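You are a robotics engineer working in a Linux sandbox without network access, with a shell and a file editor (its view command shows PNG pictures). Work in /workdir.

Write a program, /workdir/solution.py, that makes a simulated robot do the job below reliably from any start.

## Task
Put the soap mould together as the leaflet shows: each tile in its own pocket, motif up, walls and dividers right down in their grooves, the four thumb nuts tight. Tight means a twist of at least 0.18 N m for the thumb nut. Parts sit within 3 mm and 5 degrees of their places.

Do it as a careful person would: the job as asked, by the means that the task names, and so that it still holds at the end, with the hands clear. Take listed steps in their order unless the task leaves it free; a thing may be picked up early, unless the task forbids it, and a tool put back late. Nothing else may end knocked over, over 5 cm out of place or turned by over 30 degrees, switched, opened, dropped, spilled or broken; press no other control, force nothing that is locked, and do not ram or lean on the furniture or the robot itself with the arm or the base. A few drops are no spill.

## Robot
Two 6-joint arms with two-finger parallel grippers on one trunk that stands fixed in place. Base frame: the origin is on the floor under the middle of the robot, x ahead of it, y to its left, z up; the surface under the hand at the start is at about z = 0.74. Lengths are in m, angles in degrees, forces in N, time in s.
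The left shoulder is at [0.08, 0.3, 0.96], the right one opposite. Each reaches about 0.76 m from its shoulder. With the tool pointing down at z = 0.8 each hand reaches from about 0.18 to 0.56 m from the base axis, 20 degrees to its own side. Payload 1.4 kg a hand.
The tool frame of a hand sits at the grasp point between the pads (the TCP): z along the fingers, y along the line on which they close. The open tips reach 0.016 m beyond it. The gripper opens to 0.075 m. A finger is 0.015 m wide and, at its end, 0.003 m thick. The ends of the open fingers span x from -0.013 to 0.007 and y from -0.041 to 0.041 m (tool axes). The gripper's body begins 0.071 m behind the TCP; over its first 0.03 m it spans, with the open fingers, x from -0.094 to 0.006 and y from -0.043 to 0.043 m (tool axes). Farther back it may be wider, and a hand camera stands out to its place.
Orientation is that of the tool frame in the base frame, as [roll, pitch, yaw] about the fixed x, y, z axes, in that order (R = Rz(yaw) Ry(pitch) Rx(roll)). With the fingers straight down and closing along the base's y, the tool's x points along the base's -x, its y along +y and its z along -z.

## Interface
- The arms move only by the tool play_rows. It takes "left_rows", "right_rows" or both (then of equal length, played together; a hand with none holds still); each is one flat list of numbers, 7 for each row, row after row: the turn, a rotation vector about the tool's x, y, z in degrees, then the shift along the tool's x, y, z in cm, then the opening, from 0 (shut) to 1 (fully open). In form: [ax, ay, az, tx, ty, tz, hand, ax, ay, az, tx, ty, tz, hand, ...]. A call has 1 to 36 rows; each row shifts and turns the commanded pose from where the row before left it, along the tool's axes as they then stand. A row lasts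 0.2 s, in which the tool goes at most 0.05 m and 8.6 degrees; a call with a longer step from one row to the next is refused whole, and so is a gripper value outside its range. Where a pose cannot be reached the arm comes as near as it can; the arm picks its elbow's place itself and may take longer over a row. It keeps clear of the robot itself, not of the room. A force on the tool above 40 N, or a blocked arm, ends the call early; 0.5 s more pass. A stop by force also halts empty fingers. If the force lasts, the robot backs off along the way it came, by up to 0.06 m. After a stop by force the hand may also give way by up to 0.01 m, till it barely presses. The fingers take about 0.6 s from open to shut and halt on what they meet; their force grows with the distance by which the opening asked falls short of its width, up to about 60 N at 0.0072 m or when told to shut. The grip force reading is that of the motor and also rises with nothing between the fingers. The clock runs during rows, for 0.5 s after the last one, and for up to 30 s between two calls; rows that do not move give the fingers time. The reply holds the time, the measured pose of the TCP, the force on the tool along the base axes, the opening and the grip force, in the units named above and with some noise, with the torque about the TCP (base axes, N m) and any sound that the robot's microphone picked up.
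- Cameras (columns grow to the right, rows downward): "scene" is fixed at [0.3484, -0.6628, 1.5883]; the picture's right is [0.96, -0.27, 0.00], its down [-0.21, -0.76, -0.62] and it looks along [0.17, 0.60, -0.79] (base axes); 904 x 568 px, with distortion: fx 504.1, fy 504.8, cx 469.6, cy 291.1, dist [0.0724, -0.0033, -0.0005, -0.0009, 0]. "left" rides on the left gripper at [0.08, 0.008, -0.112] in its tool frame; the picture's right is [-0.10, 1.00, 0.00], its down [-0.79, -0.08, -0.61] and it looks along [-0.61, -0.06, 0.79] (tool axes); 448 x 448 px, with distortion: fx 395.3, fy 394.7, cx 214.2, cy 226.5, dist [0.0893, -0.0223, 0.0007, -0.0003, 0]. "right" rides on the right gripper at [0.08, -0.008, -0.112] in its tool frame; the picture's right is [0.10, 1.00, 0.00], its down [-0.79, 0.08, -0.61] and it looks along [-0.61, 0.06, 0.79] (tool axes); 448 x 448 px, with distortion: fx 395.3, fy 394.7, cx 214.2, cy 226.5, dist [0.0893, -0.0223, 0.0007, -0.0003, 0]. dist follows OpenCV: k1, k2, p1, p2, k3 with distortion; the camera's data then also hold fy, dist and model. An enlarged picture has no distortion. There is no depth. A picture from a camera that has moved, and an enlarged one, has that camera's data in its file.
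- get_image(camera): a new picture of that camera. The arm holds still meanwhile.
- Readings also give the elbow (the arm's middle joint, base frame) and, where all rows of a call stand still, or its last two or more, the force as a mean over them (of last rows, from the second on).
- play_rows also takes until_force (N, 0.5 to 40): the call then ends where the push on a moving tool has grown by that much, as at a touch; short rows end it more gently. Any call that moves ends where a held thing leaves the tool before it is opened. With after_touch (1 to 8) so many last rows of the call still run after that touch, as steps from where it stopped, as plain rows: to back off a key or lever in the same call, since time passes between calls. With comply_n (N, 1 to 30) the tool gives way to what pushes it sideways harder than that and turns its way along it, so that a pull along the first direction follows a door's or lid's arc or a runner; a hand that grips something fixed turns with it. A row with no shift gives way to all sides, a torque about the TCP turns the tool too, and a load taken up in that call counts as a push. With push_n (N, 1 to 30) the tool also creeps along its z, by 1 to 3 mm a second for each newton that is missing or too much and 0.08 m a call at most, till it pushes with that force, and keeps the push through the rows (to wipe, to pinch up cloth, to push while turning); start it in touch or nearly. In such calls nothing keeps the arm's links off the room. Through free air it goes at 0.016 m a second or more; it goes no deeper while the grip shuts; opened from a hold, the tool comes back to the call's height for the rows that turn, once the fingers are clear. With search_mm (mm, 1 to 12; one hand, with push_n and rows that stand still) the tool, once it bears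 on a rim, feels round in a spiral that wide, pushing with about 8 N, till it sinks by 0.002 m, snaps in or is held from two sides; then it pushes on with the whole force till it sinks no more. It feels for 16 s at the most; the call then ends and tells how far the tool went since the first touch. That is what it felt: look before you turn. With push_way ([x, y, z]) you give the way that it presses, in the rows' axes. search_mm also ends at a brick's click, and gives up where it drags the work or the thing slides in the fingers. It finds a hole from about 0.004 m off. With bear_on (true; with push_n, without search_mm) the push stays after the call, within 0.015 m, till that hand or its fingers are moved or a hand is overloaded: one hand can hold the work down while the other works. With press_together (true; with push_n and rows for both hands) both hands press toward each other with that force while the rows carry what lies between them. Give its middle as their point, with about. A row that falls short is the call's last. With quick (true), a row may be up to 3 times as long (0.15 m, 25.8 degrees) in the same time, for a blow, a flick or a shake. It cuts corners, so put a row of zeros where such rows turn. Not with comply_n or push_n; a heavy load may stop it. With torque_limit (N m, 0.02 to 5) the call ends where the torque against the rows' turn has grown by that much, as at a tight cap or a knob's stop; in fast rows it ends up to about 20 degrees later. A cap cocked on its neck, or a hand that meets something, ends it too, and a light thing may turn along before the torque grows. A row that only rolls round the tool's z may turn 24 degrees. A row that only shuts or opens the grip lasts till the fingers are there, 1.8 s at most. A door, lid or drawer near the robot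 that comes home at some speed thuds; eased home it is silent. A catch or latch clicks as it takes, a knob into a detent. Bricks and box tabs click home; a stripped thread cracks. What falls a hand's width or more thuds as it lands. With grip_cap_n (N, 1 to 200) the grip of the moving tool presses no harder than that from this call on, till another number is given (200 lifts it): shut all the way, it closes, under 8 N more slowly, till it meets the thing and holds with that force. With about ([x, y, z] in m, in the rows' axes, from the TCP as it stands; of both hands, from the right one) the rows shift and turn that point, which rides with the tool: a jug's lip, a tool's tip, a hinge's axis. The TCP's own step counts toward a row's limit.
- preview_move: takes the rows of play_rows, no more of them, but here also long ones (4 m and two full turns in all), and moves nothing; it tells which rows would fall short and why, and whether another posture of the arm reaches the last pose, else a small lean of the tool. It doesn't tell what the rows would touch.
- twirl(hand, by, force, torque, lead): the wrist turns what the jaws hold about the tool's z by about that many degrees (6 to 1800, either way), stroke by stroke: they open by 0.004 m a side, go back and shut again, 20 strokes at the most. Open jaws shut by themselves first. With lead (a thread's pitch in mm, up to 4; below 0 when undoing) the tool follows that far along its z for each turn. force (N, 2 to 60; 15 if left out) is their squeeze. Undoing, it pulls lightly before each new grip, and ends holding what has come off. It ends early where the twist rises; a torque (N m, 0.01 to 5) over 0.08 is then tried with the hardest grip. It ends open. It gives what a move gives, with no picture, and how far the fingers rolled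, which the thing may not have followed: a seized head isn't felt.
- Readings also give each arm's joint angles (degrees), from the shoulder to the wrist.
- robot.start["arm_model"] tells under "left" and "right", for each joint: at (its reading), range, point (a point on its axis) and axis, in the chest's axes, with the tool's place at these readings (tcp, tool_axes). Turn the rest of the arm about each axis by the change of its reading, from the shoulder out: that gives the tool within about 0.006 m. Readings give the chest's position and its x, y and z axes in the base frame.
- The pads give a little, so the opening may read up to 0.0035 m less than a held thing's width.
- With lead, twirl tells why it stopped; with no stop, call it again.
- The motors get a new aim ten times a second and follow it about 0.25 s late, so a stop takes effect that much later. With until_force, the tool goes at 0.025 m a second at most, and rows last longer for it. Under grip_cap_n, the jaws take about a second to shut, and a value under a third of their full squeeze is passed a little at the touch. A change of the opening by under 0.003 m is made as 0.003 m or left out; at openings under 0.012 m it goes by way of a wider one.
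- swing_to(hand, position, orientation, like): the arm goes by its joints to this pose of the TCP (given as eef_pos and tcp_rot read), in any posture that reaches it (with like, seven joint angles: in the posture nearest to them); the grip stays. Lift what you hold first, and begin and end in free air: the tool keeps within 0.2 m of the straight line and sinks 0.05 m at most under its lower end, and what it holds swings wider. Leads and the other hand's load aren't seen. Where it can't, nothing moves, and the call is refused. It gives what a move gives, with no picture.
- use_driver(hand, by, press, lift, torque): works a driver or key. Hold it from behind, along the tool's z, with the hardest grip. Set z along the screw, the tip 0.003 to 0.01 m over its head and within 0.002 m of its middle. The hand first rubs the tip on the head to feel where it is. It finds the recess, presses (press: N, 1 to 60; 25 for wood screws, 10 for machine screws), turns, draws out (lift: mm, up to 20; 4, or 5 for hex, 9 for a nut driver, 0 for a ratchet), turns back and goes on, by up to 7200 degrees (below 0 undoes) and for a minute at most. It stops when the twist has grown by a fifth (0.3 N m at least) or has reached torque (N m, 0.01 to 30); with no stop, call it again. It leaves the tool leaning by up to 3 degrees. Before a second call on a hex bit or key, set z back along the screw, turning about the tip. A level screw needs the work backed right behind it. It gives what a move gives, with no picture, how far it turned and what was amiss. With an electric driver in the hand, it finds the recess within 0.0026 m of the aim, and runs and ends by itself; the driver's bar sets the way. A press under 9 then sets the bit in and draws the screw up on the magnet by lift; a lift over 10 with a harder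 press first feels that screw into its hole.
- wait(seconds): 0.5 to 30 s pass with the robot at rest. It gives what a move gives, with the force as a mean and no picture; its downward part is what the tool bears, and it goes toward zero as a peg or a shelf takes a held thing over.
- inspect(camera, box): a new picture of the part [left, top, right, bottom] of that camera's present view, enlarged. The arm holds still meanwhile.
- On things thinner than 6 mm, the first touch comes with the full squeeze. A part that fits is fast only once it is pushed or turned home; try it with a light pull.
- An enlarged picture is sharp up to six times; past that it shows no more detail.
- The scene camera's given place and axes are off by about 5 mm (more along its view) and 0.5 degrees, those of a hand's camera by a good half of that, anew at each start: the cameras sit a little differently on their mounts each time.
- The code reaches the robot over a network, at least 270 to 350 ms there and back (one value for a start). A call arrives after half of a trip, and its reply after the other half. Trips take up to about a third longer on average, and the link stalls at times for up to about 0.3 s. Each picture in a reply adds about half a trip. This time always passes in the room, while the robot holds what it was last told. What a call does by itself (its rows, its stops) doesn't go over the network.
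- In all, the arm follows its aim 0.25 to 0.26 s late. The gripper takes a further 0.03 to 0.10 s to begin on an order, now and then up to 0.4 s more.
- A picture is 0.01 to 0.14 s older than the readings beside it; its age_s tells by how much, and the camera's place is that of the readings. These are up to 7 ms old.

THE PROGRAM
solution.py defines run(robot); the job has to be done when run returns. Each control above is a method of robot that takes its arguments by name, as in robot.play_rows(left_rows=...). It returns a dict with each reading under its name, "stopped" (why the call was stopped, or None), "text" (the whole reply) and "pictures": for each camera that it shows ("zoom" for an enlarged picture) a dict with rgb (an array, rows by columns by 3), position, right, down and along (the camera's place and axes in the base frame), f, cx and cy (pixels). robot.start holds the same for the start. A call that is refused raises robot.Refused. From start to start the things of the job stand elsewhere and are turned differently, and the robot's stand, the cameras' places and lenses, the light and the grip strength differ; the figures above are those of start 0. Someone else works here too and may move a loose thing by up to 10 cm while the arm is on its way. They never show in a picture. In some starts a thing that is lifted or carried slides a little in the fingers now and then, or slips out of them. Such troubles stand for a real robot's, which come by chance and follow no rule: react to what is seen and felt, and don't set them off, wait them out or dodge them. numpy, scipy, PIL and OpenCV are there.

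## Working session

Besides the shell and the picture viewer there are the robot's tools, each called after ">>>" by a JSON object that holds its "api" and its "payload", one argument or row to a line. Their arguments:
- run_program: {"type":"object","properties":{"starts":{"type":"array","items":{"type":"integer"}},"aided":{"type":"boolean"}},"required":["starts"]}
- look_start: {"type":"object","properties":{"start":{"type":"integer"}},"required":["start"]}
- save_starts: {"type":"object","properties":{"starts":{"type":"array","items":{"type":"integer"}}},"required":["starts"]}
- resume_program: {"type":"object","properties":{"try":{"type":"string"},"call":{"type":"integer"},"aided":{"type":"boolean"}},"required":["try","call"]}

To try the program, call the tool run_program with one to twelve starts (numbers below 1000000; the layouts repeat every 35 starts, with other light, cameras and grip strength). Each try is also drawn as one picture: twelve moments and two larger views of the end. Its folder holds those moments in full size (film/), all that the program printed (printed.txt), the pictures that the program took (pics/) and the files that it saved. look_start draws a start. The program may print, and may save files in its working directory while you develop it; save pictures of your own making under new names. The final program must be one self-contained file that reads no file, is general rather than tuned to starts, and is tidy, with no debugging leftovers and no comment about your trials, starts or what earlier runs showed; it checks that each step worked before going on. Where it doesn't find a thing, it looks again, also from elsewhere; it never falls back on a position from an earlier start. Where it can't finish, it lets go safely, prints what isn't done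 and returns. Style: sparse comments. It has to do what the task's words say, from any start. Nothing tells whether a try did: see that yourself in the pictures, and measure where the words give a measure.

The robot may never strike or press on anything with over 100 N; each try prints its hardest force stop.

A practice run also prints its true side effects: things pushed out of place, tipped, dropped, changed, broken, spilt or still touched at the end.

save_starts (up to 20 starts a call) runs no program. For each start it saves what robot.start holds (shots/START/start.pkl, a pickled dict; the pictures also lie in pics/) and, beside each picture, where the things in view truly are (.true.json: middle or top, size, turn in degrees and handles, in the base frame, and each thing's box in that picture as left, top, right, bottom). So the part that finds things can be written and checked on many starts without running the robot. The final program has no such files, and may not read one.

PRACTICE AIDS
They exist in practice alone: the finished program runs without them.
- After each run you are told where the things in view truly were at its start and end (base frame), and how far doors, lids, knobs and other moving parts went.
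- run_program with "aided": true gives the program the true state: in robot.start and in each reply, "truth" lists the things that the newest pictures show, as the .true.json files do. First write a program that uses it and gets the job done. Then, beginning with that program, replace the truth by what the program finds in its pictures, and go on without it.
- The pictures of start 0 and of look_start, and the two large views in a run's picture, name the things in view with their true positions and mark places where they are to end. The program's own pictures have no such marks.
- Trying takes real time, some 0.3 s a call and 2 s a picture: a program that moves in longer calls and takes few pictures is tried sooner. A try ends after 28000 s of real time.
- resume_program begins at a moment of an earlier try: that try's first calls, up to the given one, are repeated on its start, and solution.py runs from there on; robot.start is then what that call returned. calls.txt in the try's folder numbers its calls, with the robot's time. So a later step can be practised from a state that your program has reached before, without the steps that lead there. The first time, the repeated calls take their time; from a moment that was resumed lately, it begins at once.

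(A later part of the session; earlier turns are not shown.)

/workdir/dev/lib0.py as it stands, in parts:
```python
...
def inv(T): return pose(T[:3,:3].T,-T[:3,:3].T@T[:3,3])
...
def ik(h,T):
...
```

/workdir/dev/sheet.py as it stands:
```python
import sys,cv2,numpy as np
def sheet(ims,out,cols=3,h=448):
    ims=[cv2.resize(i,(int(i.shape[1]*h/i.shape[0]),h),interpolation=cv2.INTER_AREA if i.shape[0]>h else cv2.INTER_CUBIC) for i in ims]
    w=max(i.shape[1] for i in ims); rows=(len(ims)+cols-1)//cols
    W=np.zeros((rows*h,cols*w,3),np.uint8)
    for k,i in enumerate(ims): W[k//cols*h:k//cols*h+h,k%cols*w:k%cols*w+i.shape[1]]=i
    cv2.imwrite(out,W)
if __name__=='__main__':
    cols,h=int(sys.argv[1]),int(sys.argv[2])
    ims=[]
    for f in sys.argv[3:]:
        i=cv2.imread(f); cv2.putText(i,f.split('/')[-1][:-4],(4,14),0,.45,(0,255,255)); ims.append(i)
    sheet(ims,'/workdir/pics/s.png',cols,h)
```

View /workdir/pics/s.png

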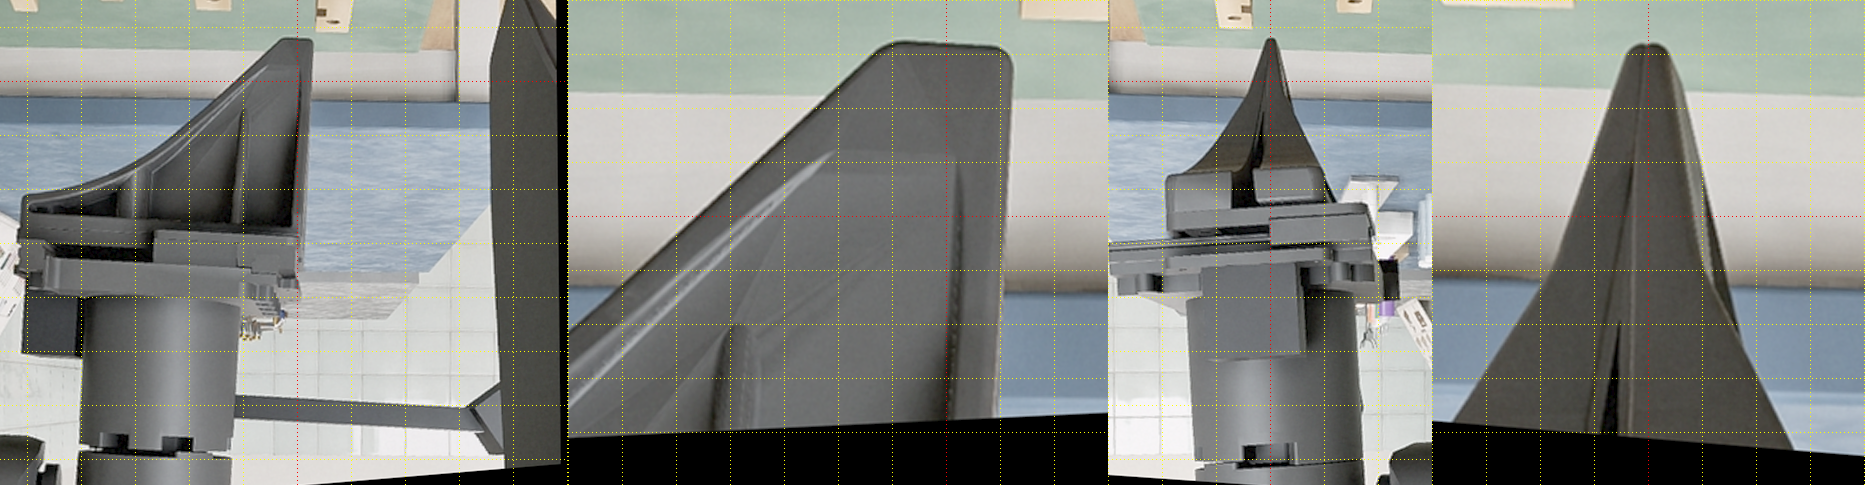

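```bash
cd /workdir; mkdir -p src
cat > src/00_geometry.py <<'EOF'
"""Assembles the soap mould with two soft arms, guided by edge models fitted to the cameras' pictures."""
import itertools

import cv2
import numpy as np

MM = 0.001
DEG = np.pi / 180
TABLE = 0.74
UP = np.array([0.0, 0.0, 1.0])
RNG = np.random.default_rng(0)


# ---------------------------------------------------------------- poses

def turn(vector):
    return cv2.Rodrigues(np.asarray(vector, float))[0]


def rotvec(R):
    w = np.array([R[2, 1] - R[1, 2], R[0, 2] - R[2, 0], R[1, 0] - R[0, 1]]) / 2
    sine, cosine = np.linalg.norm(w), (np.trace(R) - 1) / 2
    if sine > 1e-6:
        return w / sine * np.arctan2(sine, cosine)
    return w if cosine > 0 else cv2.Rodrigues(np.ascontiguousarray(R))[0].ravel()


def pose(R=None, p=(0, 0, 0)):
    T = np.eye(4)
    if R is not None:
        T[:3, :3] = R
    T[:3, 3] = p
    return T


def shift(x=0.0, y=0.0, z=0.0):
    return pose(None, (x, y, z))


def flat(x, y, z, yaw):
    return pose(turn((0, 0, yaw)), (x, y, z))


def inverse(T):
    return pose(T[:3, :3].T, -T[:3, :3].T @ T[:3, 3])


def apply(T, points):
    return np.asarray(points, float) @ T[:3, :3].T + T[:3, 3]


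def from_twist(x):
    return pose(turn(x[3:]), x[:3])


def to_twist(T):
    return np.r_[T[:3, 3], rotvec(T[:3, :3])]


def about(point, vector):
    R = turn(vector)
    return pose(R, point - R @ point)


def yaw_of(T):
    return np.arctan2(T[1, 0], T[0, 0])


def wrap(angle, period=2 * np.pi):
    return (angle + period / 2) % period - period / 2


def unit(v):
    return v / (np.linalg.norm(v, axis=-1, keepdims=True) + 1e-12)


def gap(A, B):
    D = inverse(A) @ B
    return np.linalg.norm(D[:3, 3]), np.linalg.norm(rotvec(D[:3, :3]))


def spread(xyz, degrees):
    """Standard deviations of a pose, from millimetres and degrees."""
    return np.r_[np.ones(3) * xyz * MM, np.ones(3) * degrees * DEG]


def on_table(xy, degrees):
    return spread((xy, xy, 0), (0, 0, degrees))


class Node:
    """A frame whose pose is given relative to a parent frame."""

    def __init__(self, T, parent=None):
        self.T, self.parent = T, parent

    @property
    def world(self):
        return self.T if self.parent is None else self.parent.world @ self.T

    def chain(self):
        return [self] + (self.parent.chain() if self.parent else [])

    def attach(self, parent):
        W = self.world
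        self.parent = parent
        self.T = W if parent is None else inverse(parent.world) @ W


EOF
cat > src/10_shapes.py <<'EOF'
# ---------------------------------------------------------------- the parts' shapes (given in mm)

class Shape:
    """Boxes for hiding and collisions, and points along the edges for finding the part in pictures."""

    def __init__(self, size, boxes):
        self.size = np.array(size) * MM
        self.boxes = np.array(boxes, float).reshape(-1, 3, 2) * MM
        self.points = np.zeros((0, 18))
        self.rods = []

    def add(self, p, tangent, n1, n2, w1, w2, weight, margin, step=0.5):
        rank = (np.arange(len(p)) - len(p) // 2) * 0.618034 % 1
        columns = (p * MM, tangent, n1, n2, w1 * MM, w2 * MM, weight, np.c_[margin] * MM, rank[:, None], step * MM)
        rows = np.hstack([np.broadcast_to(c, (len(p), np.shape(c)[-1] if np.ndim(c) else 1)) for c in columns])
        self.points = np.vstack([self.points, rows])

    def edge(self, a, b, n1, n2, w1, w2, weight=1.0):
        a, b = np.array(a, float), np.array(b, float)
        length = np.linalg.norm(b - a)
        step = 0.5 if length < 60 else 1.0
        s = np.arange(step / 2, length, step)
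        self.add(a + s[:, None] * unit(b - a), unit(b - a), n1, n2, w1, w2, weight, np.minimum(s, length - s), step)

    def prism(self, outline, low, high, axes=np.eye(3), hollow=False, lower=0.6):
        """The outline runs anticlockwise round a solid; a hollow is cut down from a face at height high."""
        outline = np.array(outline, float)[::-1 if hollow else 1]
        sides = np.roll(outline, -1, 0) - outline
        lengths = np.linalg.norm(sides, axis=1)
        normals = unit(np.c_[sides[:, 1], -sides[:, 0], 0 * lengths]) @ axes
        width, up = np.ptp(outline, axis=0).min(), axes[2]
        for i, a in enumerate(outline):
            b = a + sides[i]
            at = lambda c, h: np.r_[c, h] @ axes
            self.edge(at(a, high), at(b, high), up, normals[i], width, high - low)
            self.edge(at(a, low), at(b, low), up if hollow else -up, normals[i], width, high - low, lower)
            if np.cross(normals[i - 1], normals[i]) @ np.cross(axes[0], axes[1]) > 0:
                self.edge(at(a, low), at(a, high), normals[i - 1], normals[i], lengths[i - 1], lengths[i], 0.8)
        return self

    def ring(self, x, y, z, radius, side=0, weight=1.0):
        a = np.arange(0, 2 * np.pi, 0.4 / radius)
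        out = np.c_[np.cos(a), np.sin(a), 0 * a]
        self.add((x, y, z) + radius * out, np.cross(UP, out), UP, out * side if side else UP, 99, 99, weight, 99 + a, 0.4)
        return self

    def rod(self, x, y, radius, low, high):
        self.rods.append(np.array([x, y, radius, low, high]) * MM)
        return self

    def samples(self, eye):
        rows = [self.points]
        for x, y, radius, low, high in self.rods:
            z = np.arange(low, high, 0.5 * MM)
            away = np.array([x, y, 0]) - eye * (1, 1, 0)
            for side in unit(np.cross(UP, away)) * [[1], [-1]]:
                row = np.tile(np.r_[(x, y, 0) + radius * side, UP, side, side, 1, 1, 0.7, 1, 0, 0.5 * MM], (len(z), 1))
                row[:, 2], row[:, 16] = z, np.arange(len(z)) * 0.618034 % 1
                rows.append(row)
        return np.vstack(rows)


def rectangle(width, depth, x=0.0, y=0.0):
    return [(x + i * width / 2, y + j * depth / 2) for i, j in ((-1, -1), (1, -1), (1, 1), (-1, 1))]


def notched(length, low, high, notches):
    """A rectangle's outline with notches (middle, width, depth) in its upper side, and the rectangles that fill it."""
    outline, fill, right = [(-length / 2, low), (length / 2, low), (length / 2, high)], [], length / 2
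    for middle, width, depth in sorted(notches, reverse=True):
        a, b = middle + width / 2, middle - width / 2
        outline += [(a, high), (a, high - depth), (b, high - depth), (b, high)]
        fill += [(a, right, low, high), (b, a, low, high - depth)]
        right = b
    return outline + [(-length / 2, high)], fill + [(-length / 2, right, low, high)]


def block(x, y, z):
    return Shape((x, y, z), [(-x / 2, x / 2, -y / 2, y / 2, 0, z)]).prism(rectangle(x, y), 0, z)


def wall(length, thickness, grooves):
    outline, fill = notched(length, -thickness / 2, thickness / 2, grooves)
    return Shape((length, thickness, 50), [f + (0, 50) for f in fill]).prism(outline, 0, 50)


def divider(length, slots, from_above):
    outline, fill = notched(length, 0 if from_above else -50, 50 if from_above else 0, [(s, 6.4, 25) for s in slots])
    boxes = [(a, b, -2.5, 2.5) + ((c, d) if from_above else (-d, -c)) for a, b, c, d in fill]
    axes = np.array([[1, 0, 0], [0, 0, 1 if from_above else -1], [0, 1, 0]], float)
    return Shape((length, 5, 50), boxes).prism(outline, -2.5, 2.5, axes, lower=1.0)


PLATE, POCKET_DEPTH, STUD_TOP = 16, 4, 91
STUDS = [(x, y) for y in (83.5, -83.5) for x in (-104, 104)]
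POCKETS = {'pink': (-57, 38.5), 'yellow': (0, 38.5), 'teal': (57, 38.5),
           'purple': (-57, -38.5), 'orange': (0, -38.5), 'blue': (57, -38.5)}


def base_shape():
    floor = PLATE - POCKET_DEPTH
    boxes = [(-130, 130, -100, 100, 0, floor)]
    boxes += [(a, b, -100, 100, floor, PLATE) for a, b in ((-130, -82.8), (-31.2, -25.8), (25.8, 31.2), (82.8, 130))]
    boxes += [(-130, 130, a, b, floor, PLATE) for a, b in ((-100, -74.3), (-2.7, 2.7), (74.3, 100))]
    boxes += [(x - 2.5, x + 2.5, y - 2.5, y + 2.5, PLATE, STUD_TOP - 1) for x, y in STUDS]
    shape = Shape((260, 200, PLATE), boxes).prism(rectangle(260, 200), 0, PLATE, lower=0.4)
    for x, y in POCKETS.values():
        shape.prism(rectangle(51.6, 71.6, x, y), floor, PLATE, hollow=True, lower=0.3)
    for x, y in STUDS:
        shape.rod(x, y, 2.9, PLATE + 2, STUD_TOP - 1.5).ring(x, y, STUD_TOP, 2.0, weight=0.4)
    for a, b in (((-45, -100), (-45, -93.8)), ((-45, -93.8), (45, -93.8)), ((45, -93.8), (45, -100))):
        shape.edge((*a, PLATE), (*b, PLATE), UP, UP, 99, 99)
    return shape


def rack_shape():
    outline, fill = notched(110, 0, 20, [(y, 6.4, 14) for y in (-40, 0, 40)])
    axes = np.array([[0, 1, 0], [0, 0, 1], [1, 0, 0]], float)
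    return Shape((120, 110, 20), [(-60, 60) + f for f in fill]).prism(outline, -60, 60, axes, lower=1.0)


def nut_shape():
    shape = Shape((24, 24, 15), [(-11, 11, -5, 5, 0, 15), (-5, 5, -11, 11, 0, 15), (-8.5, 8.5, -8.5, 8.5, 0, 15)])
    return shape.ring(0, 0, 15, 12, side=1).ring(0, 0, 15, 3.2).rod(0, 0, 12.3, 6, 14)


SHAPES = {
    'base': base_shape(),
    'tile': block(50, 70, 14),
    'long wall': wall(244, 18, [(-89, 13.2, 5), (-28.5, 6.2, 4), (28.5, 6.2, 4), (89, 13.2, 5)])
    .ring(-104, 0, 50, 3.5).ring(104, 0, 50, 3.5),
    'end wall': wall(157, 12, [(0, 6.2, 4)]),
    'long divider': divider(172, (-28.5, 28.5), True),
    'cross divider': divider(155, (0,), False),
    'bar': block(196, 34, 10).ring(-83.5, 0, 10, 4.1).ring(83.5, 0, 10, 4.1),
    'nut': nut_shape(),
    'rack': rack_shape(),
}


class Thing(Node):
    def __init__(self, kind, T, name=None):
        super().__init__(T)
        self.kind, self.name, self.shape = kind, name or kind, SHAPES[kind]


def blocked(eye, points, boxes):
    """Which of the sight lines from the eye to the points pass through a box."""
    way = points - eye
    way = np.where(abs(way) < 1e-9, 1e-9, way)
    t = (boxes[None] - eye[None, None, :, None]) / way[:, None, :, None]
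    enter = np.minimum(t[..., 0], t[..., 1]).max(2)
    leave = np.maximum(t[..., 0], t[..., 1]).min(2)
    return ((enter < leave) & (enter < 1) & (leave > 0)).any(1)


EOF
cat > src/20_vision.py <<'EOF'
# ---------------------------------------------------------------- fitting shapes to pictures

# Sections of a finger: height, back and front along the tool's x, and thickness, in mm.
FINGER = np.array([(16, -5, 6, 1.8), (8, -13, 6, 4.2), (0, -22, 6, 6.2), (-5, -27, 6, 7.5), (-20, -45, 6, 14),
                   (-36, -66, 6, 22), (-45, -96, 6, 28), (-58, -96, 6, 28)]) * MM
RAIL = np.array([(-96, 6), (-56, 56), (-82, -54)]) * MM
DIRECTIONS = 12


def corners(box):
    return np.array(list(itertools.product(*box)))


class View:
    """A picture, the frame of the camera that took it, and what hides the scene in it."""

    def __init__(self, picture, camera, screens=()):
        self.rgb, self.camera, self.screens = picture['rgb'], camera, list(screens)
        self.f = np.array([picture['f'], picture.get('fy', picture['f'])])
        self.centre = np.array([picture['cx'], picture['cy']])
        self.dist = picture.get('dist')
        self.size = np.array(self.rgb.shape[1::-1])
        self.free = np.ones(self.rgb.shape[:2], np.uint8)
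        tone = cv2.GaussianBlur(100 * np.log(self.rgb + np.float32(60)), (0, 0), 0.8)
        self.gx, self.gy = (cv2.Sobel(tone, cv2.CV_32F, *d, scale=0.125) for d in ((1, 0), (0, 1)))
        self.maps = {}

    def pixels(self, X):
        x = X[..., :2] / np.maximum(X[..., 2:], 1e-3)
        if self.dist is not None:
            k1, k2, p1, p2 = self.dist[:4]
            r = np.minimum((x * x).sum(-1, keepdims=True), 2.0)
            x = x * (1 + k1 * r + k2 * r * r + 2 * x @ np.array([[p2], [p1]])) + r * (p2, p1)
        return x * self.f + self.centre

    def project(self, points):
        return self.pixels(apply(inverse(self.camera.world), points))

    def inside(self, uv, border=3):
        within = ((uv > border) & (uv < self.size - 1 - border)).all(-1)
        i = np.clip(np.round(uv), 0, self.size - 1).astype(int)
        return within & (self.free[i[..., 1], i[..., 0]] > 0)

    def mask_gripper(self, opening, margin=1.2 * MM):
        hulls = [corners([(-0.096, 0.006), (-0.06, 0.06), (-0.082, -0.056)])]
        for side in (1, -1):
            rings = [[(x, side * (opening / 2 + y), z) for x in (back, front) for y in (0, thick)]
                     for z, back, front, thick in FINGER]
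            hulls += [np.array(a + b) for a, b in zip(rings, rings[1:])]
        for hull in hulls:
            uv = self.pixels(apply(inverse(self.camera.T), hull))
            cv2.fillConvexPoly(self.free, cv2.convexHull(np.clip(uv, -9999, 9999).astype(np.int32)), 0)
        size = 2 * int(margin / 0.14 * self.f[0]) + 3
        self.free = cv2.erode(self.free, np.ones((size, size), np.uint8))

    def edge_maps(self, blur):
        """How much of an edge there is near each pixel, for each direction, less the local average."""
        if not self.maps:
            xx, yy, xy = ((a * b).sum(2) for a, b in ((self.gx, self.gx), (self.gy, self.gy), (self.gx, self.gy)))
            strength = np.sqrt(xx + yy)
            bins = (np.arctan2(2 * xy, xx - yy) / 2 / np.pi * DIRECTIONS).astype(np.float32)
            ridge = np.clip(strength - cv2.blur(strength, (7, 7)), 0, None)
            ridge *= self.free / (ridge + 1.5)
            self.maps[0] = [ridge * np.clip(1.4 - abs(wrap(bins - k, DIRECTIONS)), 0, 1) for k in range(DIRECTIONS)]
        if blur not in self.maps:
            layers = [cv2.GaussianBlur(m, (0, 0), blur) - cv2.blur(m, (25, 25)) for m in self.maps[0]]
            self.maps[blur] = np.pad(np.array(layers) * np.hypot(blur, 0.8), ((0, 0), (1, 1), (1, 1)))
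        return self.maps[blur]


class Edges:
    """The points on some things' edges that a view should show."""

    def __init__(self, view, things, others, spacing):
        self.view = view
        eye, to_camera = view.camera.world[:3, 3], inverse(view.camera.world)
        solids = [(inverse(t.world), t.shape.boxes) for t in {*things, *others}] + view.screens
        rows, owner = [np.zeros((0, 7))], []
        for k, thing in enumerate(things):
            W = thing.world
            local_eye = apply(inverse(W), eye)
            S = thing.shape.samples(local_eye)
            X = apply(to_camera @ W, S[:, :3])
            sight = unit(local_eye - S[:, :3])
            scale = view.f[0] / np.maximum(X[:, 2], 1e-3)
            across = np.cross(S[:, 3:6], sight)
            along = np.linalg.norm(across, axis=1) * scale
            facing = np.c_[(S[:, 6:9] * sight).sum(1), (S[:, 9:12] * sight).sum(1)]
            keep = (X[:, 2] > 0.03) & (S[:, 16] < S[:, 17] * along / spacing) & (S[:, 15] * along > 1.2)
            keep &= (facing.max(1) > -0.1) & view.inside(view.pixels(X))
            S, facing, scale = S[keep], facing[keep], scale[keep]
            narrow = ((facing > 0) & (facing * S[:, 12:14] * scale[:, None] < 3) & (S[:, 12:14] < 0.09)).any(1)
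            probe = apply(W, S[:, :3] + 0.25 * MM * (S[:, 6:9] + S[:, 9:12]))
            seen = probe[:, 2] > TABLE - 0.02
            for to_local, boxes in solids:
                local, origin = apply(to_local, probe), apply(to_local, eye)
                hull = np.c_[boxes[:, :, 0].min(0), boxes[:, :, 1].max(0)]
                near = np.flatnonzero(seen & blocked(origin, local, hull[None]))
                seen[near[blocked(origin, local[near], boxes)]] = False
            weight = S[:, 14] * np.where(narrow, 0.25, 1)
            rows.append(np.c_[S[:, :6], weight][seen])
            owner += [k] * int(seen.sum())
        rows = np.vstack(rows)
        self.things, self.owner = things, np.array(owner, int)
        self.local, self.tangent, self.weight = rows[:, :3], rows[:, 3:6], rows[:, 6]

    def locate(self, priors):
        """Their pixels, their normals in the picture, and how the pixels move with the free frames."""
        view, C = self.view, self.view.camera.world
        W = np.array([t.world for t in self.things])[self.owner]
        X = np.einsum('nij,nj->ni', W[:, :3, :3], self.local) + W[:, :3, 3]
        Xc = apply(inverse(C), X)
        self.uv = view.pixels(Xc)
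        lens = np.zeros((len(X), 2, 3))
        lens[:, 0, 0] = lens[:, 1, 1] = 1
        lens[:, :, 2] = -Xc[:, :2] / Xc[:, 2:]
        lens = (lens * (view.f[0] / Xc[:, 2, None, None])) @ C[:3, :3].T
        t = unit(np.einsum('nij,njk,nk->ni', lens, W[:, :3, :3], self.tangent))
        self.normal = np.c_[-t[:, 1], t[:, 0]]
        blocks = []
        for node, root in priors.items():
            sign = np.array([node in t.chain() for t in self.things])[self.owner] - 1.0 * (node in view.camera.chain())
            N = node.world
            motion = np.concatenate([lens, np.cross((X - N[:3, 3])[:, None], lens)], 2)
            blocks.append(sign[:, None, None] * (motion @ (np.kron(np.eye(2), N[:3, :3]) @ root)))
        self.jacobian = np.concatenate(blocks, 2) if blocks else np.zeros((len(X), 2, 0))
        return self

    def score(self, steps, blur):
        maps = self.view.edge_maps(blur)
        pick = slice(None, None, 1 + len(self.uv) * len(steps) // 1500000)
        layer = np.round(np.arctan2(self.normal[pick, 1], self.normal[pick, 0]) / np.pi * DIRECTIONS).astype(int)
        J, steps = self.jacobian[pick].astype(np.float32), steps.astype(np.float32)
        u, v = (np.clip(self.uv[pick, i, None].astype(np.float32) + 1.5 + J[:, i] @ steps.T, 0, self.view.size[i] + 1)
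                .astype(np.int32) for i in (0, 1))
        return self.weight[pick] @ maps[layer[:, None] % DIRECTIONS, v, u] * pick.step

    def measure(self, reach):
        """The offset of the picture's edge from each point along its normal, and how clear that edge is."""
        s = np.arange(-reach - 1, reach + 1.1, 0.5)
        grid = (self.uv[:, None] + self.normal[:, None] * s[:, None]).astype(np.float32)
        gx, gy = (cv2.remap(g, grid[..., 0], grid[..., 1], cv2.INTER_CUBIC) for g in (self.view.gx, self.view.gy))
        nx, ny = self.normal.T[:, :, None, None]
        across, along = (np.linalg.norm(g, axis=2) for g in (gx * nx + gy * ny, gy * nx - gx * ny))
        a, b, c = across[:, :-2], across[:, 1:-1], across[:, 2:]
        clear = np.clip(b - 1.5 * along[:, 1:-1] - 0.5 * across.min(1, keepdims=True), 0, None)
        clear = clear / (clear + 2.5) * ((b >= a) & (b > c))
        i = np.arange(len(b)), (clear * np.exp(-0.5 * (s[1:-1] / reach) ** 2 * 2)).argmax(1)
        self.offset = s[1:-1][i[1]] + 0.25 * np.clip((a[i] - c[i]) / np.minimum(a[i] - 2 * b[i] + c[i], -1e-6), -2, 2)
        self.clear = clear[i] * self.view.inside(self.uv + self.normal * self.offset[:, None], 2)
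        return self


class Fit:
    """Moves the frames in priors (frame: spread, or a root of its covariance) so that the things match the views."""

    def __init__(self, views, things, priors, others=(), spacing=5.0):
        self.views, self.things, self.others, self.spacing = views, list(things), list(others), spacing
        self.priors = {n: np.diag(p)[:, p > 0] if p.ndim == 1 else p for n, p in priors.items()}
        ends = np.cumsum([0] + [p.shape[1] for p in self.priors.values()])
        self.slices = {n: slice(a, b) for n, a, b in zip(self.priors, ends, ends[1:])}
        self.start = {n: n.T.copy() for n in self.priors}
        self.x = np.zeros(ends[-1])
        self.covariance = np.eye(len(self.x))
        self.edges = []

    def put(self, x):
        self.x = x
        for node, root in self.priors.items():
            node.T = self.start[node] @ from_twist(root @ x[self.slices[node]])

    def undo(self):
        self.put(0 * self.x)

    def collect(self, things=None):
        edges = [Edges(view, things or self.things, self.things + self.others, self.spacing) for view in self.views]
        self.edges = [e for e in edges if len(e.owner)]

    def search(self, nodes=None, things=None, count=4000):
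        """Tries poses from all over the prior, and closes in on the best of them."""
        self.collect(things)
        if not self.edges:
            return self
        free = np.zeros(len(self.x), bool)
        for node in nodes or self.priors:
            free[self.slices[node]] = True
        J = np.vstack([e.locate(self.priors).jacobian.reshape(-1, len(free)) for e in self.edges])[:, free]
        power, axes = np.linalg.eigh(2 * J.T @ J / len(J))
        reach = np.sqrt(np.maximum(power, 1e-9))
        tries = RNG.normal(size=(count, free.sum())) * 1.2 @ axes.T - self.x[free]
        tries[0] = 0
        for blur, keep in ((4.0, 60), (4.0, 40), (2.0, 25), (2.0, 15), (1.0, 8), (1.0, 1))[2 * (reach.max() < 5):]:
            steps = np.zeros((len(tries), len(free)))
            steps[:, free] = tries
            value = sum(e.score(steps, blur) for e in self.edges) - 0.5 * ((self.x + steps) ** 2).sum(1)
            best, open_ = [], np.ones(len(tries), bool)
            while open_.any() and len(best) < keep:
                best.append(tries[np.where(open_, value, -np.inf).argmax()])
                open_ &= np.linalg.norm((tries - best[-1]) @ axes * reach, axis=1) > 0.5 * blur
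            jitter = RNG.normal(size=(len(best), 1500 // len(best), free.sum())) * np.minimum(0.45 * blur / reach, 0.6)
            jitter[:, 0] = 0
            tries = (np.array(best)[:, None] + jitter @ axes.T).reshape(-1, free.sum())
        x = self.x.copy()
        x[free] += best[0]
        self.put(x)
        return self

    def refine(self, reaches=(3.0, 2.0, 1.5)):
        self.collect()
        for reach in reaches if self.edges else ():
            J = np.vstack([np.einsum('ni,nik->nk', e.locate(self.priors).normal, e.jacobian) for e in self.edges])
            offset = np.concatenate([e.measure(reach).offset for e in self.edges])
            trust = np.concatenate([e.weight * e.clear for e in self.edges]) / 0.6 ** 2
            step = np.zeros(len(self.x))
            for _ in range(4):
                w = trust / (1 + ((offset - J @ step) / (0.35 * reach)) ** 2) ** 2
                H = J.T @ (J * w[:, None]) + np.eye(len(step))
                step = np.linalg.solve(H, J.T @ (w * offset) - self.x)
            self.covariance = np.linalg.inv(H)
            self.put(self.x + step)
        for e in self.edges:
            e.locate({}).measure(1.5)
        return self

    def support(self, thing=None):
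        """The share of the expected edge points that the pictures bear out, and their number."""
        found = total = 0.0
        for e in self.edges:
            w = e.weight * np.array([thing in (None, t) for t in e.things])[e.owner]
            found += w @ (np.minimum(e.clear / 0.4, 1) * np.exp(-0.5 * (e.offset / 0.8) ** 2))
            total += w.sum()
        return found / max(total, 1e-9), total

    def error(self, node):
        root, s = self.priors[node], self.slices[node]
        return root @ self.covariance[s, s] @ root.T


EOF
cat > dev/build.py <<'EOF'
import glob,sys
def source(extra=()):
    return ''.join(open(f).read() for f in sorted(glob.glob('/workdir/src/*.py')))+''.join('\n'+open(f).read() for f in extra)
if __name__=='__main__':
    open('/workdir/solution.py','w').write(source(sys.argv[1:]).rstrip()+'\n')
EOF
cat > dev/core.py <<'EOF'
import sys,pickle,time,glob,json; sys.path.insert(0,'/workdir/dev')
for _f in sorted(glob.glob('/workdir/src/*.py')): exec(compile(open(_f).read(),_f,'exec'))
from sheet import sheet
np.set_printoptions(precision=3,suppress=True,linewidth=170)
def overlay(view,edges,k=1):
    im=view.rgb[...,::-1].copy(); im[view.free==0]=im[view.free==0]//2+np.uint8([40,0,0])
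    im=cv2.resize(im,None,fx=k,fy=k,interpolation=cv2.INTER_CUBIC)
    for e in edges:
        if e.view is not view: continue
        if not hasattr(e,'clear'): e.locate({}).measure(1.5)
        for u,c,o in zip(e.uv,e.clear,e.offset):
            x,y=np.round((u+.5)*k-.5).astype(int)
            im[max(y,0):y+2,max(x,0):x+2]=(255,0,255) if c>.2 and abs(o)<1 else (255,255,0)
    return im
EOF
cat > dev/c1.py <<'EOF'
from core import *
from lib0 import fk,Rot
def toolT(st,h): return pose(Rot.from_euler('xyz',st[h+'_tcp_rot'],degrees=True).as_matrix(),st[h+'_eef_pos'])
def camT(p): return pose(np.array([p['right'],p['down'],p['along']]).T,p['position'])
ims=[];data={}
for run,B in (('007_start0',flat(.473,.01,.74,-91*DEG)),('007_start11',flat(.481,-.047,.74,-87*DEG))):
    L=pickle.load(open(f'../runs/{run}/log.pkl','rb')); base=Thing('base',B)
    for i,l in enumerate(L):
        if l['tag']!='base': continue
        h=l['cam']; T=toolT(l['st'],h); hand=Node(T); cam=Node(inverse(T)@camT(l['pic']),hand)
        t0=time.time(); v=View(l['pic'],cam); v.mask_gripper(.075)
        best=None
        for k in range(2):
            f=Fit([v],[base],{cam:spread(6,3)}).search(count=12000).search(count=300).refine() if k==0 else None
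            break
        s=f.support(); print('%.2f'%s[0],end=' ')
        data.setdefault((run,h),[]).append(dict(q=np.radians(np.array(l['st'][h+'_joint angles'])[[0,1,3,4,5,6]]),T=T,mount=f.start[cam],cam=cam.world,cov=f.error(cam),s=s,B=B))
        if i%11==3: ims.append(overlay(v,f.edges))
    print(time.time()-t0)
pickle.dump(data,open('cal.pkl','wb'))
sheet(ims[:8],'/workdir/pics/s.png',4,400)
EOF
cd dev; python3 c1.py
```

```text
0.89 0.76 0.87 0.81 0.86 0.86 0.91 0.91 0.91 0.83 0.84 0.80 0.78 0.81 0.85 0.80 0.83 0.79 0.88 0.87 0.87 0.88 0.95 0.93 0.86 0.91 0.92 0.87 0.86 0.88 0.87 0.88 0.93 0.84 0.84 0.91 0.87 0.87 0.90 0.93 0.83 0.92 0.87 0.86 0.2736635208129883
0.90 0.82 0.62 0.89 0.43 0.85 0.88 0.82 0.85 0.88 0.83 0.87 0.89 0.90 0.87 0.95 0.91 0.88 0.93 0.89 0.95 0.85 0.88 0.83 0.91 0.82 0.85 0.91 0.90 0.82 0.89 0.83 0.87 0.84 0.85 0.90 0.81 0.85 0.89 0.89 0.92 0.90 0.87 0.88 0.26079702377319336
```

View /workdir/pics/s.png

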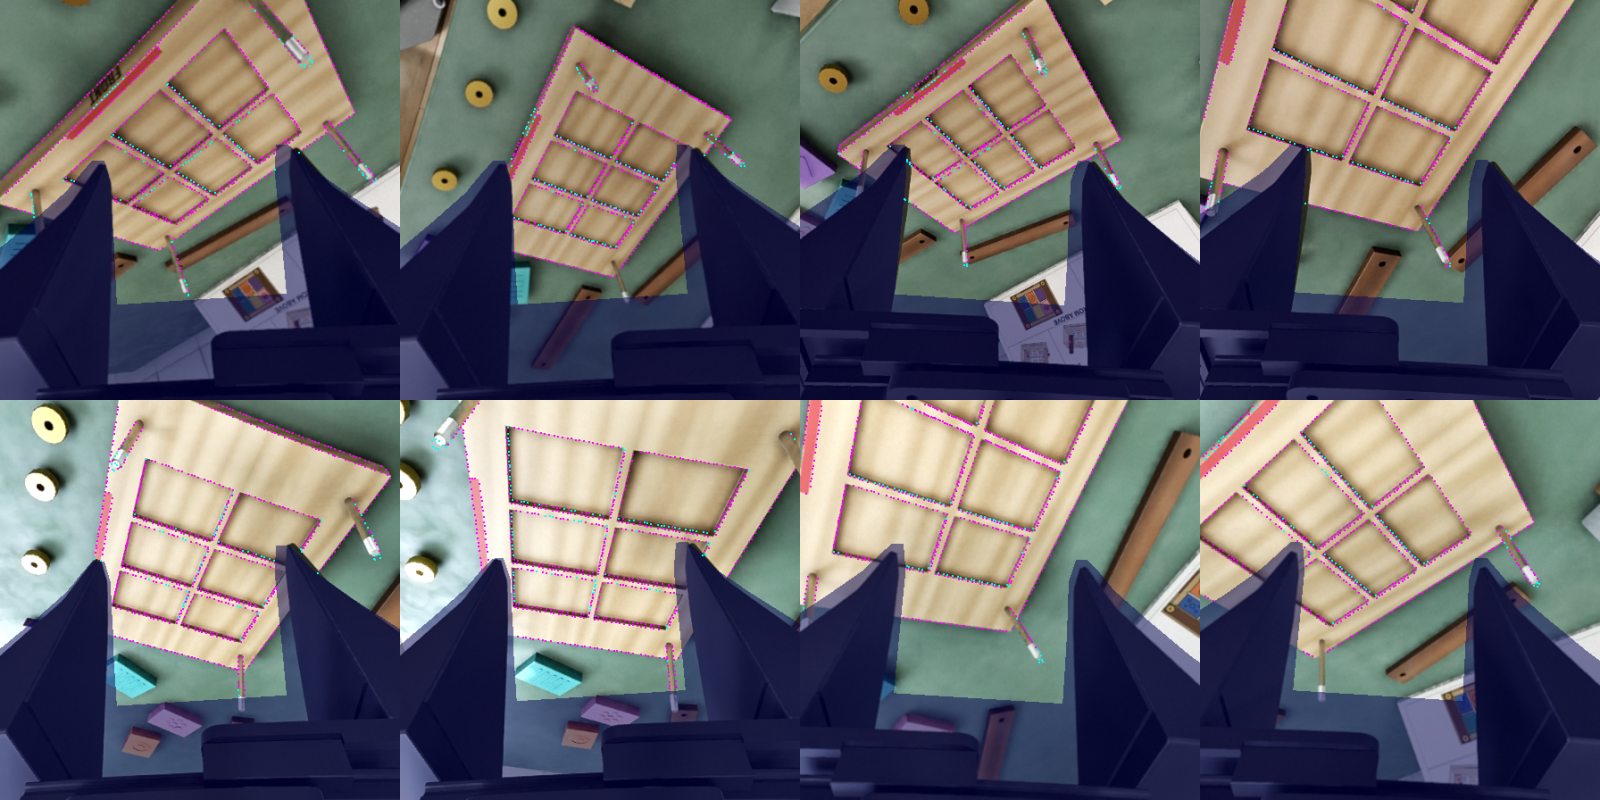

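```bash
cd /workdir/dev; cat > c2.py <<'EOF'
from core import *
from lib0 import fk,chain,ik
from scipy.optimize import least_squares
data=pickle.load(open('cal.pkl','rb'))
def frames(h,q,geo=None):
    P,A,T0=chain(h); M=np.eye(4); out=[]
    for i in range(6):
        if geo is not None: M=M@pose(None,P[i])@from_twist(geo[i])@pose(None,-P[i])
        M=M@about(P[i],A[i]*q[i]); out.append((apply(M,P[i]),M[:3,:3]@A[i]))
    return out,M@T0
def torque(h,q):
    F,T=frames(h,q); pts=[None,(F[1][0]+F[2][0])/2,(F[2][0]+F[3][0])/2,F[4][0],F[4][0],apply(T,[-.044,0,-.09])]
    m=[0,1.4,1.0,.45,.4,.7]
    return np.array([sum(np.cross(pts[j]-F[i][0],[0,0,-9.81*m[j]])@F[i][1] for j in range(max(i,1),6)) for i in range(6)])
for (run,h),D in data.items():
    for k,d in enumerate(D):
        d['q']=ik(h,d['T']); d['tau']=torque(h,d['q']); d['dir']=np.sign(d['q']-D[k-1]['q'])*(k>0)
    D=[d for d in D if d['s'][0]>.7]
    print('==',run,h,len(D),'meas sd',np.mean([np.sqrt(np.diag(d['cov'])) for d in D],0)*[1e3,1e3,1e3,57,57,57])
    for name,use in (('off','o'),('+comp','oc'),('+back','ocb'),('+scale','ocs'),('+geo','ocg'),('+sin','ocn'),('all','ocbg')):
        def unpack(x): return x[:6]*3*DEG,x[6:12]*spread(2,.3),x[12:15]*[.002,.002,.01],x[15:21]*.005*('c' in use),x[21:27]*.005*('b' in use),x[27:33]*.02*('s' in use),x[33:69].reshape(6,6)*spread(1,.5)*('g' in use),x[69:81]*.02*('n' in use)
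        def errs(x):
            o,m,b,c,bl,s,g,n=unpack(x);out=[]
            for d in D:
                q=d['q']; T=frames(h,q+o+c*d['tau']+bl*d['dir']+s*q+n[:6]*np.sin(q)+n[6:]*np.cos(q),g if 'g' in use else None)[1]
                C=d['B']@flat(b[0],b[1],0,b[2])@inverse(d['B'])@d['cam']
                out.append(to_twist(inverse(T)@C@inverse(d['mount']@from_twist(m))))
            return np.array(out)
        idx=np.r_[0:15,(15+np.arange(6))[:6*('c' in use)],(21+np.arange(6))[:6*('b' in use)],(27+np.arange(6))[:6*('s' in use)],(33+np.arange(36))[:36*('g' in use)],(69+np.arange(12))[:12*('n' in use)]].astype(int)
        def full(y): x=np.zeros(81);x[idx]=y;return x
        o=least_squares(lambda y:np.r_[(errs(full(y))/spread(.5,.15)).ravel(),y],np.zeros(len(idx)),max_nfev=5)
        x=full(o.x);u=unpack(x)
        print(name,'rms',errs(x).std(0)*[1e3,1e3,1e3,57,57,57],end=' ')
        if name in('off','+comp'): print('off',(u[0]/DEG).round(2),'mount',(u[1]*[1e3,1e3,1e3,57,57,57]).round(1),end=' ')
        if name=='+comp': print('c',(u[3]/DEG).round(2),end='')
        if name=='+back': print('b',(u[4]/DEG).round(2),end='')
        print()
EOF
python3 c2.py
```

```text
== 007_start0 left 22 meas sd [0.5288 0.5252 0.1872 0.0809 0.0809 0.0492]
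off rms [0.882  0.6071 1.0143 0.1097 0.1117 0.1552] off [-0.8   0.07  1.69  1.66  0.73  0.06] mount [-2.3  0.4  4.1 -0.  -0.   0.2] 
+comp rms [0.8429 0.5721 0.857  0.1128 0.1208 0.1547] off [-0.74  1.3   0.81  2.01  0.76  0.27] mount [-2.4  0.1  4.4 -0.  -0.   0.2] c [-0.   -0.08  0.02  0.01  0.22  0.  ]
+back rms [0.7999 0.6036 0.7615 0.1243 0.1111 0.1392] b [-0.07 -0.01  0.06  0.05 -0.08 -0.07]
+scale rms [0.8214 0.5687 0.7128 0.1261 0.1136 0.1527] 
+geo rms [0.7398 0.5841 0.4021 0.1029 0.0919 0.1123] 
+sin rms [0.8042 0.5559 0.6647 0.1298 0.1147 0.157 ] 
all rms [0.647  0.5949 0.3379 0.1095 0.0733 0.103 ] 
== 007_start0 right 22 meas sd [0.4957 0.4691 0.1661 0.0725 0.0748 0.0467]
off rms [0.7377 0.8262 1.1369 0.1152 0.1328 0.09  ] off [ 0.44  0.62  0.59  0.78  2.59 -2.09] mount [-3.3  1.7 -2.   0.2 -0.   0.2] 
+comp rms [0.7209 0.7671 0.9615 0.1188 0.1365 0.0947] off [ 0.45  1.23  3.72  0.81  2.61 -2.08] mount [-3.3  1.6 -1.9  0.2  0.   0.2] c [-0.   -0.05 -0.61  0.17  0.34  0.  ]
+back rms [0.6689 0.7383 0.902  0.1134 0.1319 0.0912] b [-0.06 -0.07 -0.01  0.   -0.06 -0.01]
+scale rms [0.651  0.7325 0.9577 0.1354 0.1428 0.0936] 
+geo rms [0.5235 0.4874 0.477  0.1017 0.1135 0.0835] 
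+sin rms [0.6627 0.7172 0.919  0.1316 0.142  0.0924] 
all rms [0.4659 0.466  0.4126 0.0894 0.0954 0.0838] 
== 007_start11 left 20 meas sd [0.4684 0.4907 0.1869 0.0764 0.0736 0.0452]
off rms [2.2307 1.83   1.1331 0.1244 0.2225 0.2369] off [-1.36  1.56 -1.25  5.69  0.26 -0.69] mount [-0.8 -1.3  8.5 -0.1 -0.3 -0.3] 
+comp rms [2.1017 1.6011 0.9426 0.1847 0.2728 0.232 ] off [-1.28  3.11 -6.65  6.23  0.29 -0.35] mount [-0.8 -1.4  9.  -0.1 -0.4 -0.3] c [ 0.   -0.07  0.75  0.31 -0.4   0.  ]
+back rms [1.7743 1.5861 0.9366 0.21   0.2649 0.2318] b [-0.05 -0.12 -0.24 -0.14  0.03 -0.09]
+scale rms [1.8281 1.4487 0.8061 0.1938 0.2472 0.3101] 
+geo rms [1.6325 1.2735 0.6803 0.1117 0.2115 0.1868] 
+sin rms [1.5597 0.9954 0.7018 0.2109 0.208  0.2888] 
all rms [1.458  1.2443 0.6915 0.1278 0.1949 0.1767] 
== 007_start11 right 22 meas sd [0.5339 0.4788 0.1624 0.0776 0.0837 0.0486]
off rms [0.6301 0.6659 0.8897 0.1214 0.169  0.1103] off [ 0.73  0.1   0.68 -3.01  0.83 -0.85] mount [ 1.3 -1.1  1.4  0.1 -0.  -0.1] 
+comp rms [0.5983 0.5622 0.848  0.1271 0.1653 0.1116] off [ 0.74  0.29  2.28 -2.98  0.84 -0.81] mount [ 1.3 -1.1  1.4  0.1 -0.  -0.1] c [-0.   -0.02 -0.3  -0.06  0.51  0.  ]
+back rms [0.5541 0.5947 0.7675 0.1332 0.1616 0.1026] b [-0.04 -0.05  0.01  0.01 -0.02  0.01]
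+scale rms [0.5855 0.5419 0.8279 0.1258 0.1644 0.1015] 
+geo rms [0.4344 0.5159 0.5339 0.1168 0.142  0.0978] 
+sin rms [0.5692 0.5492 0.8338 0.1248 0.1594 0.0983] 
all rms [0.4025 0.5167 0.478  0.1192 0.1382 0.0849] 
```

```bash
cd /workdir/dev; cat > c3.py <<'EOF'
exec(open('c2.py').read().split('for (run,h),D')[0])
key=('007_start11','left');h='left'
for d in data[key][:12]:
    Tt=d['cam']@inverse(d['mount']); q=ik(h,d['T']); qt=ik(h,Tt)
    print('%.2f'%d['s'][0],(q/DEG).round(0),'dp',((Tt-d['T'])[:3,3]*1e3).round(1),'dr',(rotvec(Tt[:3,:3]@d['T'][:3,:3].T)/DEG).round(1),'dq',((qt-q)/DEG).round(1))
sd=spread(.5,.12)
for (run,h),D in data.items():
    for k,d in enumerate(D):
        d['q']=ik(h,d['T']); d['tau']=torque(h,d['q']); d['dir']=np.sign(d['q']-D[k-1]['q'])*(k>0)
    D=[d for d in D if d['s'][0]>.7]
    print('==',run,h)
    for use in ('w','t','wc','wcb','wl','wlcb'):
        def errs(x):
            o,m,b,w,c,bl,l=x[:6]*3*DEG,x[6:12]*spread(3,.3),x[12:15]*[.002,.002,.01],x[15:21]*spread(10,.5),x[21:27]*.003,x[27:33]*.003,x[33:39]*.003;out=[]
            for d in D:
                q=d['q']; g=np.zeros((6,6))
                if 'l' in use: g[1:5,2]=l[:4]; g[3,0]=l[4]; g[5,1]=l[5]
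                T=frames(h,q+o+c*d['tau']*('c' in use)+bl*d['dir']*('b' in use),g)[1]
                if 'w' in use: T=shift(*w[:3])@T
                if 't' in use: T[:3,3]=d['T'][:3,3]+(T-d['T'])[:3,3]*(1+x[15])
                C=d['B']@flat(b[0],b[1],0,b[2])@inverse(d['B'])@d['cam']
                out.append(to_twist(inverse(T)@C@inverse(d['mount']@from_twist(m))))
            return np.array(out)
        o=least_squares(lambda y:np.r_[(errs(y)/sd).ravel(),y],np.zeros(39),max_nfev=5);x=o.x
        print(use,'rms',(errs(x).std(0)*[1e3,1e3,1e3,57,57,57]).round(2),'off',(x[:6]*3).round(1),'mount',(x[6:9]*3).round(1),'w',(x[15:18]*10).round(1),'l',(x[33:]*3).round(1) if 'l' in use else '')
EOF
python3 c3.py
```

```text
0.90 [ 46.  54.  45.  77. 107.  13.] dp [ 5.6 15.8 -9.1] dr [ 4.   4.3 -0.4] dq [ -1.8   7.2 -10.6   8.7  -0.3  -2.3]
0.82 [ 54.  31.  85.  47. 112.  16.] dp [ 12.2  16.7 -13. ] dr [ 4.9  3.4 -0.7] dq [-2.6  4.3 -4.1  4.4 -0.6 -3.4]
0.62 [ 44.  52.  49.  66.  97. -64.] dp [  2.2   8.6 -15.7] dr [ 4.6  4.7 -0.4] dq [ -0.9   9.4 -14.6  11.6  -0.1  -1.3]
0.89 [ 33.  49.  45.  78.  83. -29.] dp [ -2.2  12.2 -11.4] dr [ 3.4  5.3 -0.2] dq [ -1.1   7.5 -10.8   9.6  -0.1  -1.2]Traceback (most recent call last):
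  File "/workdir/dev/c3.py", line 5, in <module>
    print('%.2f'%d['s'][0],(q/DEG).round(0),'dp',((Tt-d['T'])[:3,3]*1e3).round(1),'dr',(rotvec(Tt[:3,:3]@d['T'][:3,:3].T)/DEG).round(1),'dq',((qt-q)/DEG).round(1))
                                                                                                                                               ~~^~
TypeError: unsupported operand type(s) for -: 'NoneType' and 'float'
```

```bash
cd /workdir/dev; sed -i "s/^for d in data\[key\]\[:12\]:/for d in []:/" c3.py; python3 c3.py
```

```text
== 007_start0 left
w rms [0.86 0.59 0.88 0.11 0.11 0.16] off [-0.5 -0.2  1.1  2.6  0.7  0.1] mount [-2.4  1.5  2.4] w [12.5 -4.8 -6.7] l 
t rms [0.87 0.77 1.35 0.12 0.12 0.15] off [-1.4  0.4  1.8  1.2  0.8 -0.3] mount [-2.8 -0.4  6.1] w [-4.4  0.   0. ] l 
wc rms [0.84 0.56 0.84 0.11 0.1  0.15] off [-0.4  0.5  1.1  2.5  0.8  0.2] mount [-2.4  1.   3.1] w [11.7 -3.6 -4.6] l 
wcb rms [0.8  0.58 0.75 0.11 0.09 0.14] off [-0.4  0.6  0.6  2.7  0.8  0.2] mount [-2.4  0.8  2.8] w [11.4 -3.3 -5.2] l 
wl rms [0.83 0.58 0.71 0.11 0.1  0.16] off [-0.4 -0.2  1.5  2.2  0.8  0.1] mount [-2.4  1.4  3. ] w [ 9.2 -2.5 -2.1] l [-0.2 -0.3  3.6 -0.3 -1.1 -2.2]
wlcb rms [0.79 0.57 0.65 0.11 0.09 0.14] off [-0.4  0.3  1.1  2.4  0.8  0.1] mount [-2.4  1.1  2.7] w [ 9.2 -2.  -2.8] l [-0.3 -0.5  2.9 -0.7 -1.  -2.1]
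== 007_start0 right
w rms [0.61 0.68 1.08 0.11 0.13 0.09] off [ 0.3  0.2 -0.   1.9  2.6 -2. ] mount [-3.5  3.5 -4.3] w [ 5.6  6.3 -8.6] l 
t rms [0.7  0.75 1.11 0.11 0.12 0.09] off [ 0.3  0.6  0.8  0.6  2.6 -2.2] mount [-3.9  1.  -1. ] w [-2.4  0.   0. ] l 
wc rms [0.59 0.65 0.99 0.12 0.12 0.09] off [ 0.3  0.2  2.3  1.8  2.6 -2. ] mount [-3.4  3.5 -4.4] w [ 5.8  6.6 -8.6] l 
wcb rms [0.51 0.62 0.93 0.1  0.11 0.09] off [ 0.2  0.   1.9  1.9  2.6 -2. ] mount [-3.5  3.7 -4.7] w [ 5.8  6.5 -9.1] l 
wl rms [0.58 0.64 1.05 0.11 0.13 0.09] off [ 0.2  0.1  0.2  1.7  2.6 -2. ] mount [-3.4  2.2 -2.8] w [ 6.8  7.4 -5.5] l [-0.5  0.  -1.6  4.   0.1 -3.6]
wlcb rms [0.52 0.59 0.89 0.1  0.11 0.09] off [ 0.2  0.   1.4  1.8  2.6 -2. ] mount [-3.4  2.4 -3.2] w [ 7.2  7.5 -7. ] l [-0.6  0.3 -2.1  3.2  0.4 -3.7]
== 007_start11 left
w rms [2.35 1.76 0.94 0.12 0.21 0.24] off [-0.4  1.3 -1.7  6.4  0.3 -0.4] mount [-0.5 -0.3  7.1] w [14.1  0.7 -5.7] l 
t rms [2.51 2.52 1.91 0.2  0.31 0.25] off [-1.8  2.3 -1.1  4.6  0.1 -1.4] mount [-0.3  2.   5.6] w [-2.  0.  0.] l 
wc rms [2.23 1.63 0.91 0.15 0.22 0.23] off [-0.3  2.2 -5.1  6.5  0.3 -0.3] mount [-0.6 -0.8  8.1] w [13.2  2.6 -3.7] l 
wcb rms [1.92 1.58 0.88 0.17 0.21 0.22] off [-0.3  1.8 -4.6  7.1  0.3 -0.3] mount [-0.5  0.4  6.5] w [14.3  1.9 -9. ] l 
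wl rms [1.65 1.11 0.82 0.12 0.19 0.24] off [-0.2  2.4 -2.5  6.1  0.3 -0.2] mount [-0.7  1.5  4.1] w [ 20.4  -2.4 -18.8] l [ -1.7 -10.1  -2.7 -20.9  -1.4   0.8]
wlcb rms [1.49 1.09 0.77 0.12 0.16 0.21] off [-0.3  1.2 -4.3  6.3  0.3 -0.3] mount [-0.6  2.   3.5] w [ 20.6  -3.  -18.4] l [ -1.7 -10.2  -1.8 -17.3  -2.    0.3]
== 007_start11 right
w rms [0.6  0.58 0.92 0.12 0.16 0.11] off [ 0.  -0.   0.2 -2.4  0.8 -0.9] mount [ 1.2 -0.3  0.4] w [-9.9  2.4 -4.1] l 
t rms [0.68 0.69 0.99 0.12 0.17 0.11] off [ 0.9  0.5  0.6 -3.3  0.9 -0.8] mount [ 1.  -0.5  0.4] w [-2.5  0.   0. ] l 
wc rms [0.59 0.55 0.89 0.12 0.16 0.11] off [ 0.  -0.   1.3 -2.5  0.9 -0.9] mount [ 1.2 -0.4  0.5] w [-9.8  2.5 -3.8] l 
wcb rms [0.55 0.57 0.8  0.13 0.15 0.1 ] off [-0.  -0.2  0.9 -2.4  0.8 -0.9] mount [ 1.2 -0.1 -0. ] w [-9.9  2.5 -4.7] l 
wl rms [0.57 0.51 0.85 0.13 0.16 0.11] off [ 0.  -0.1  0.4 -2.5  0.9 -0.9] mount [ 1.1  0.7 -1. ] w [-7.6  3.9 -0.7] l [-0.1 -0.6 -2.2  4.7  1.2 -1. ]
wlcb rms [0.55 0.52 0.77 0.12 0.15 0.1 ] off [-0.  -0.3  0.6 -2.4  0.8 -0.9] mount [ 1.1  0.6 -1.1] w [-8.   3.8 -1.2] l [-0.1 -0.7 -1.7  4.4  1.1 -0.9]
```

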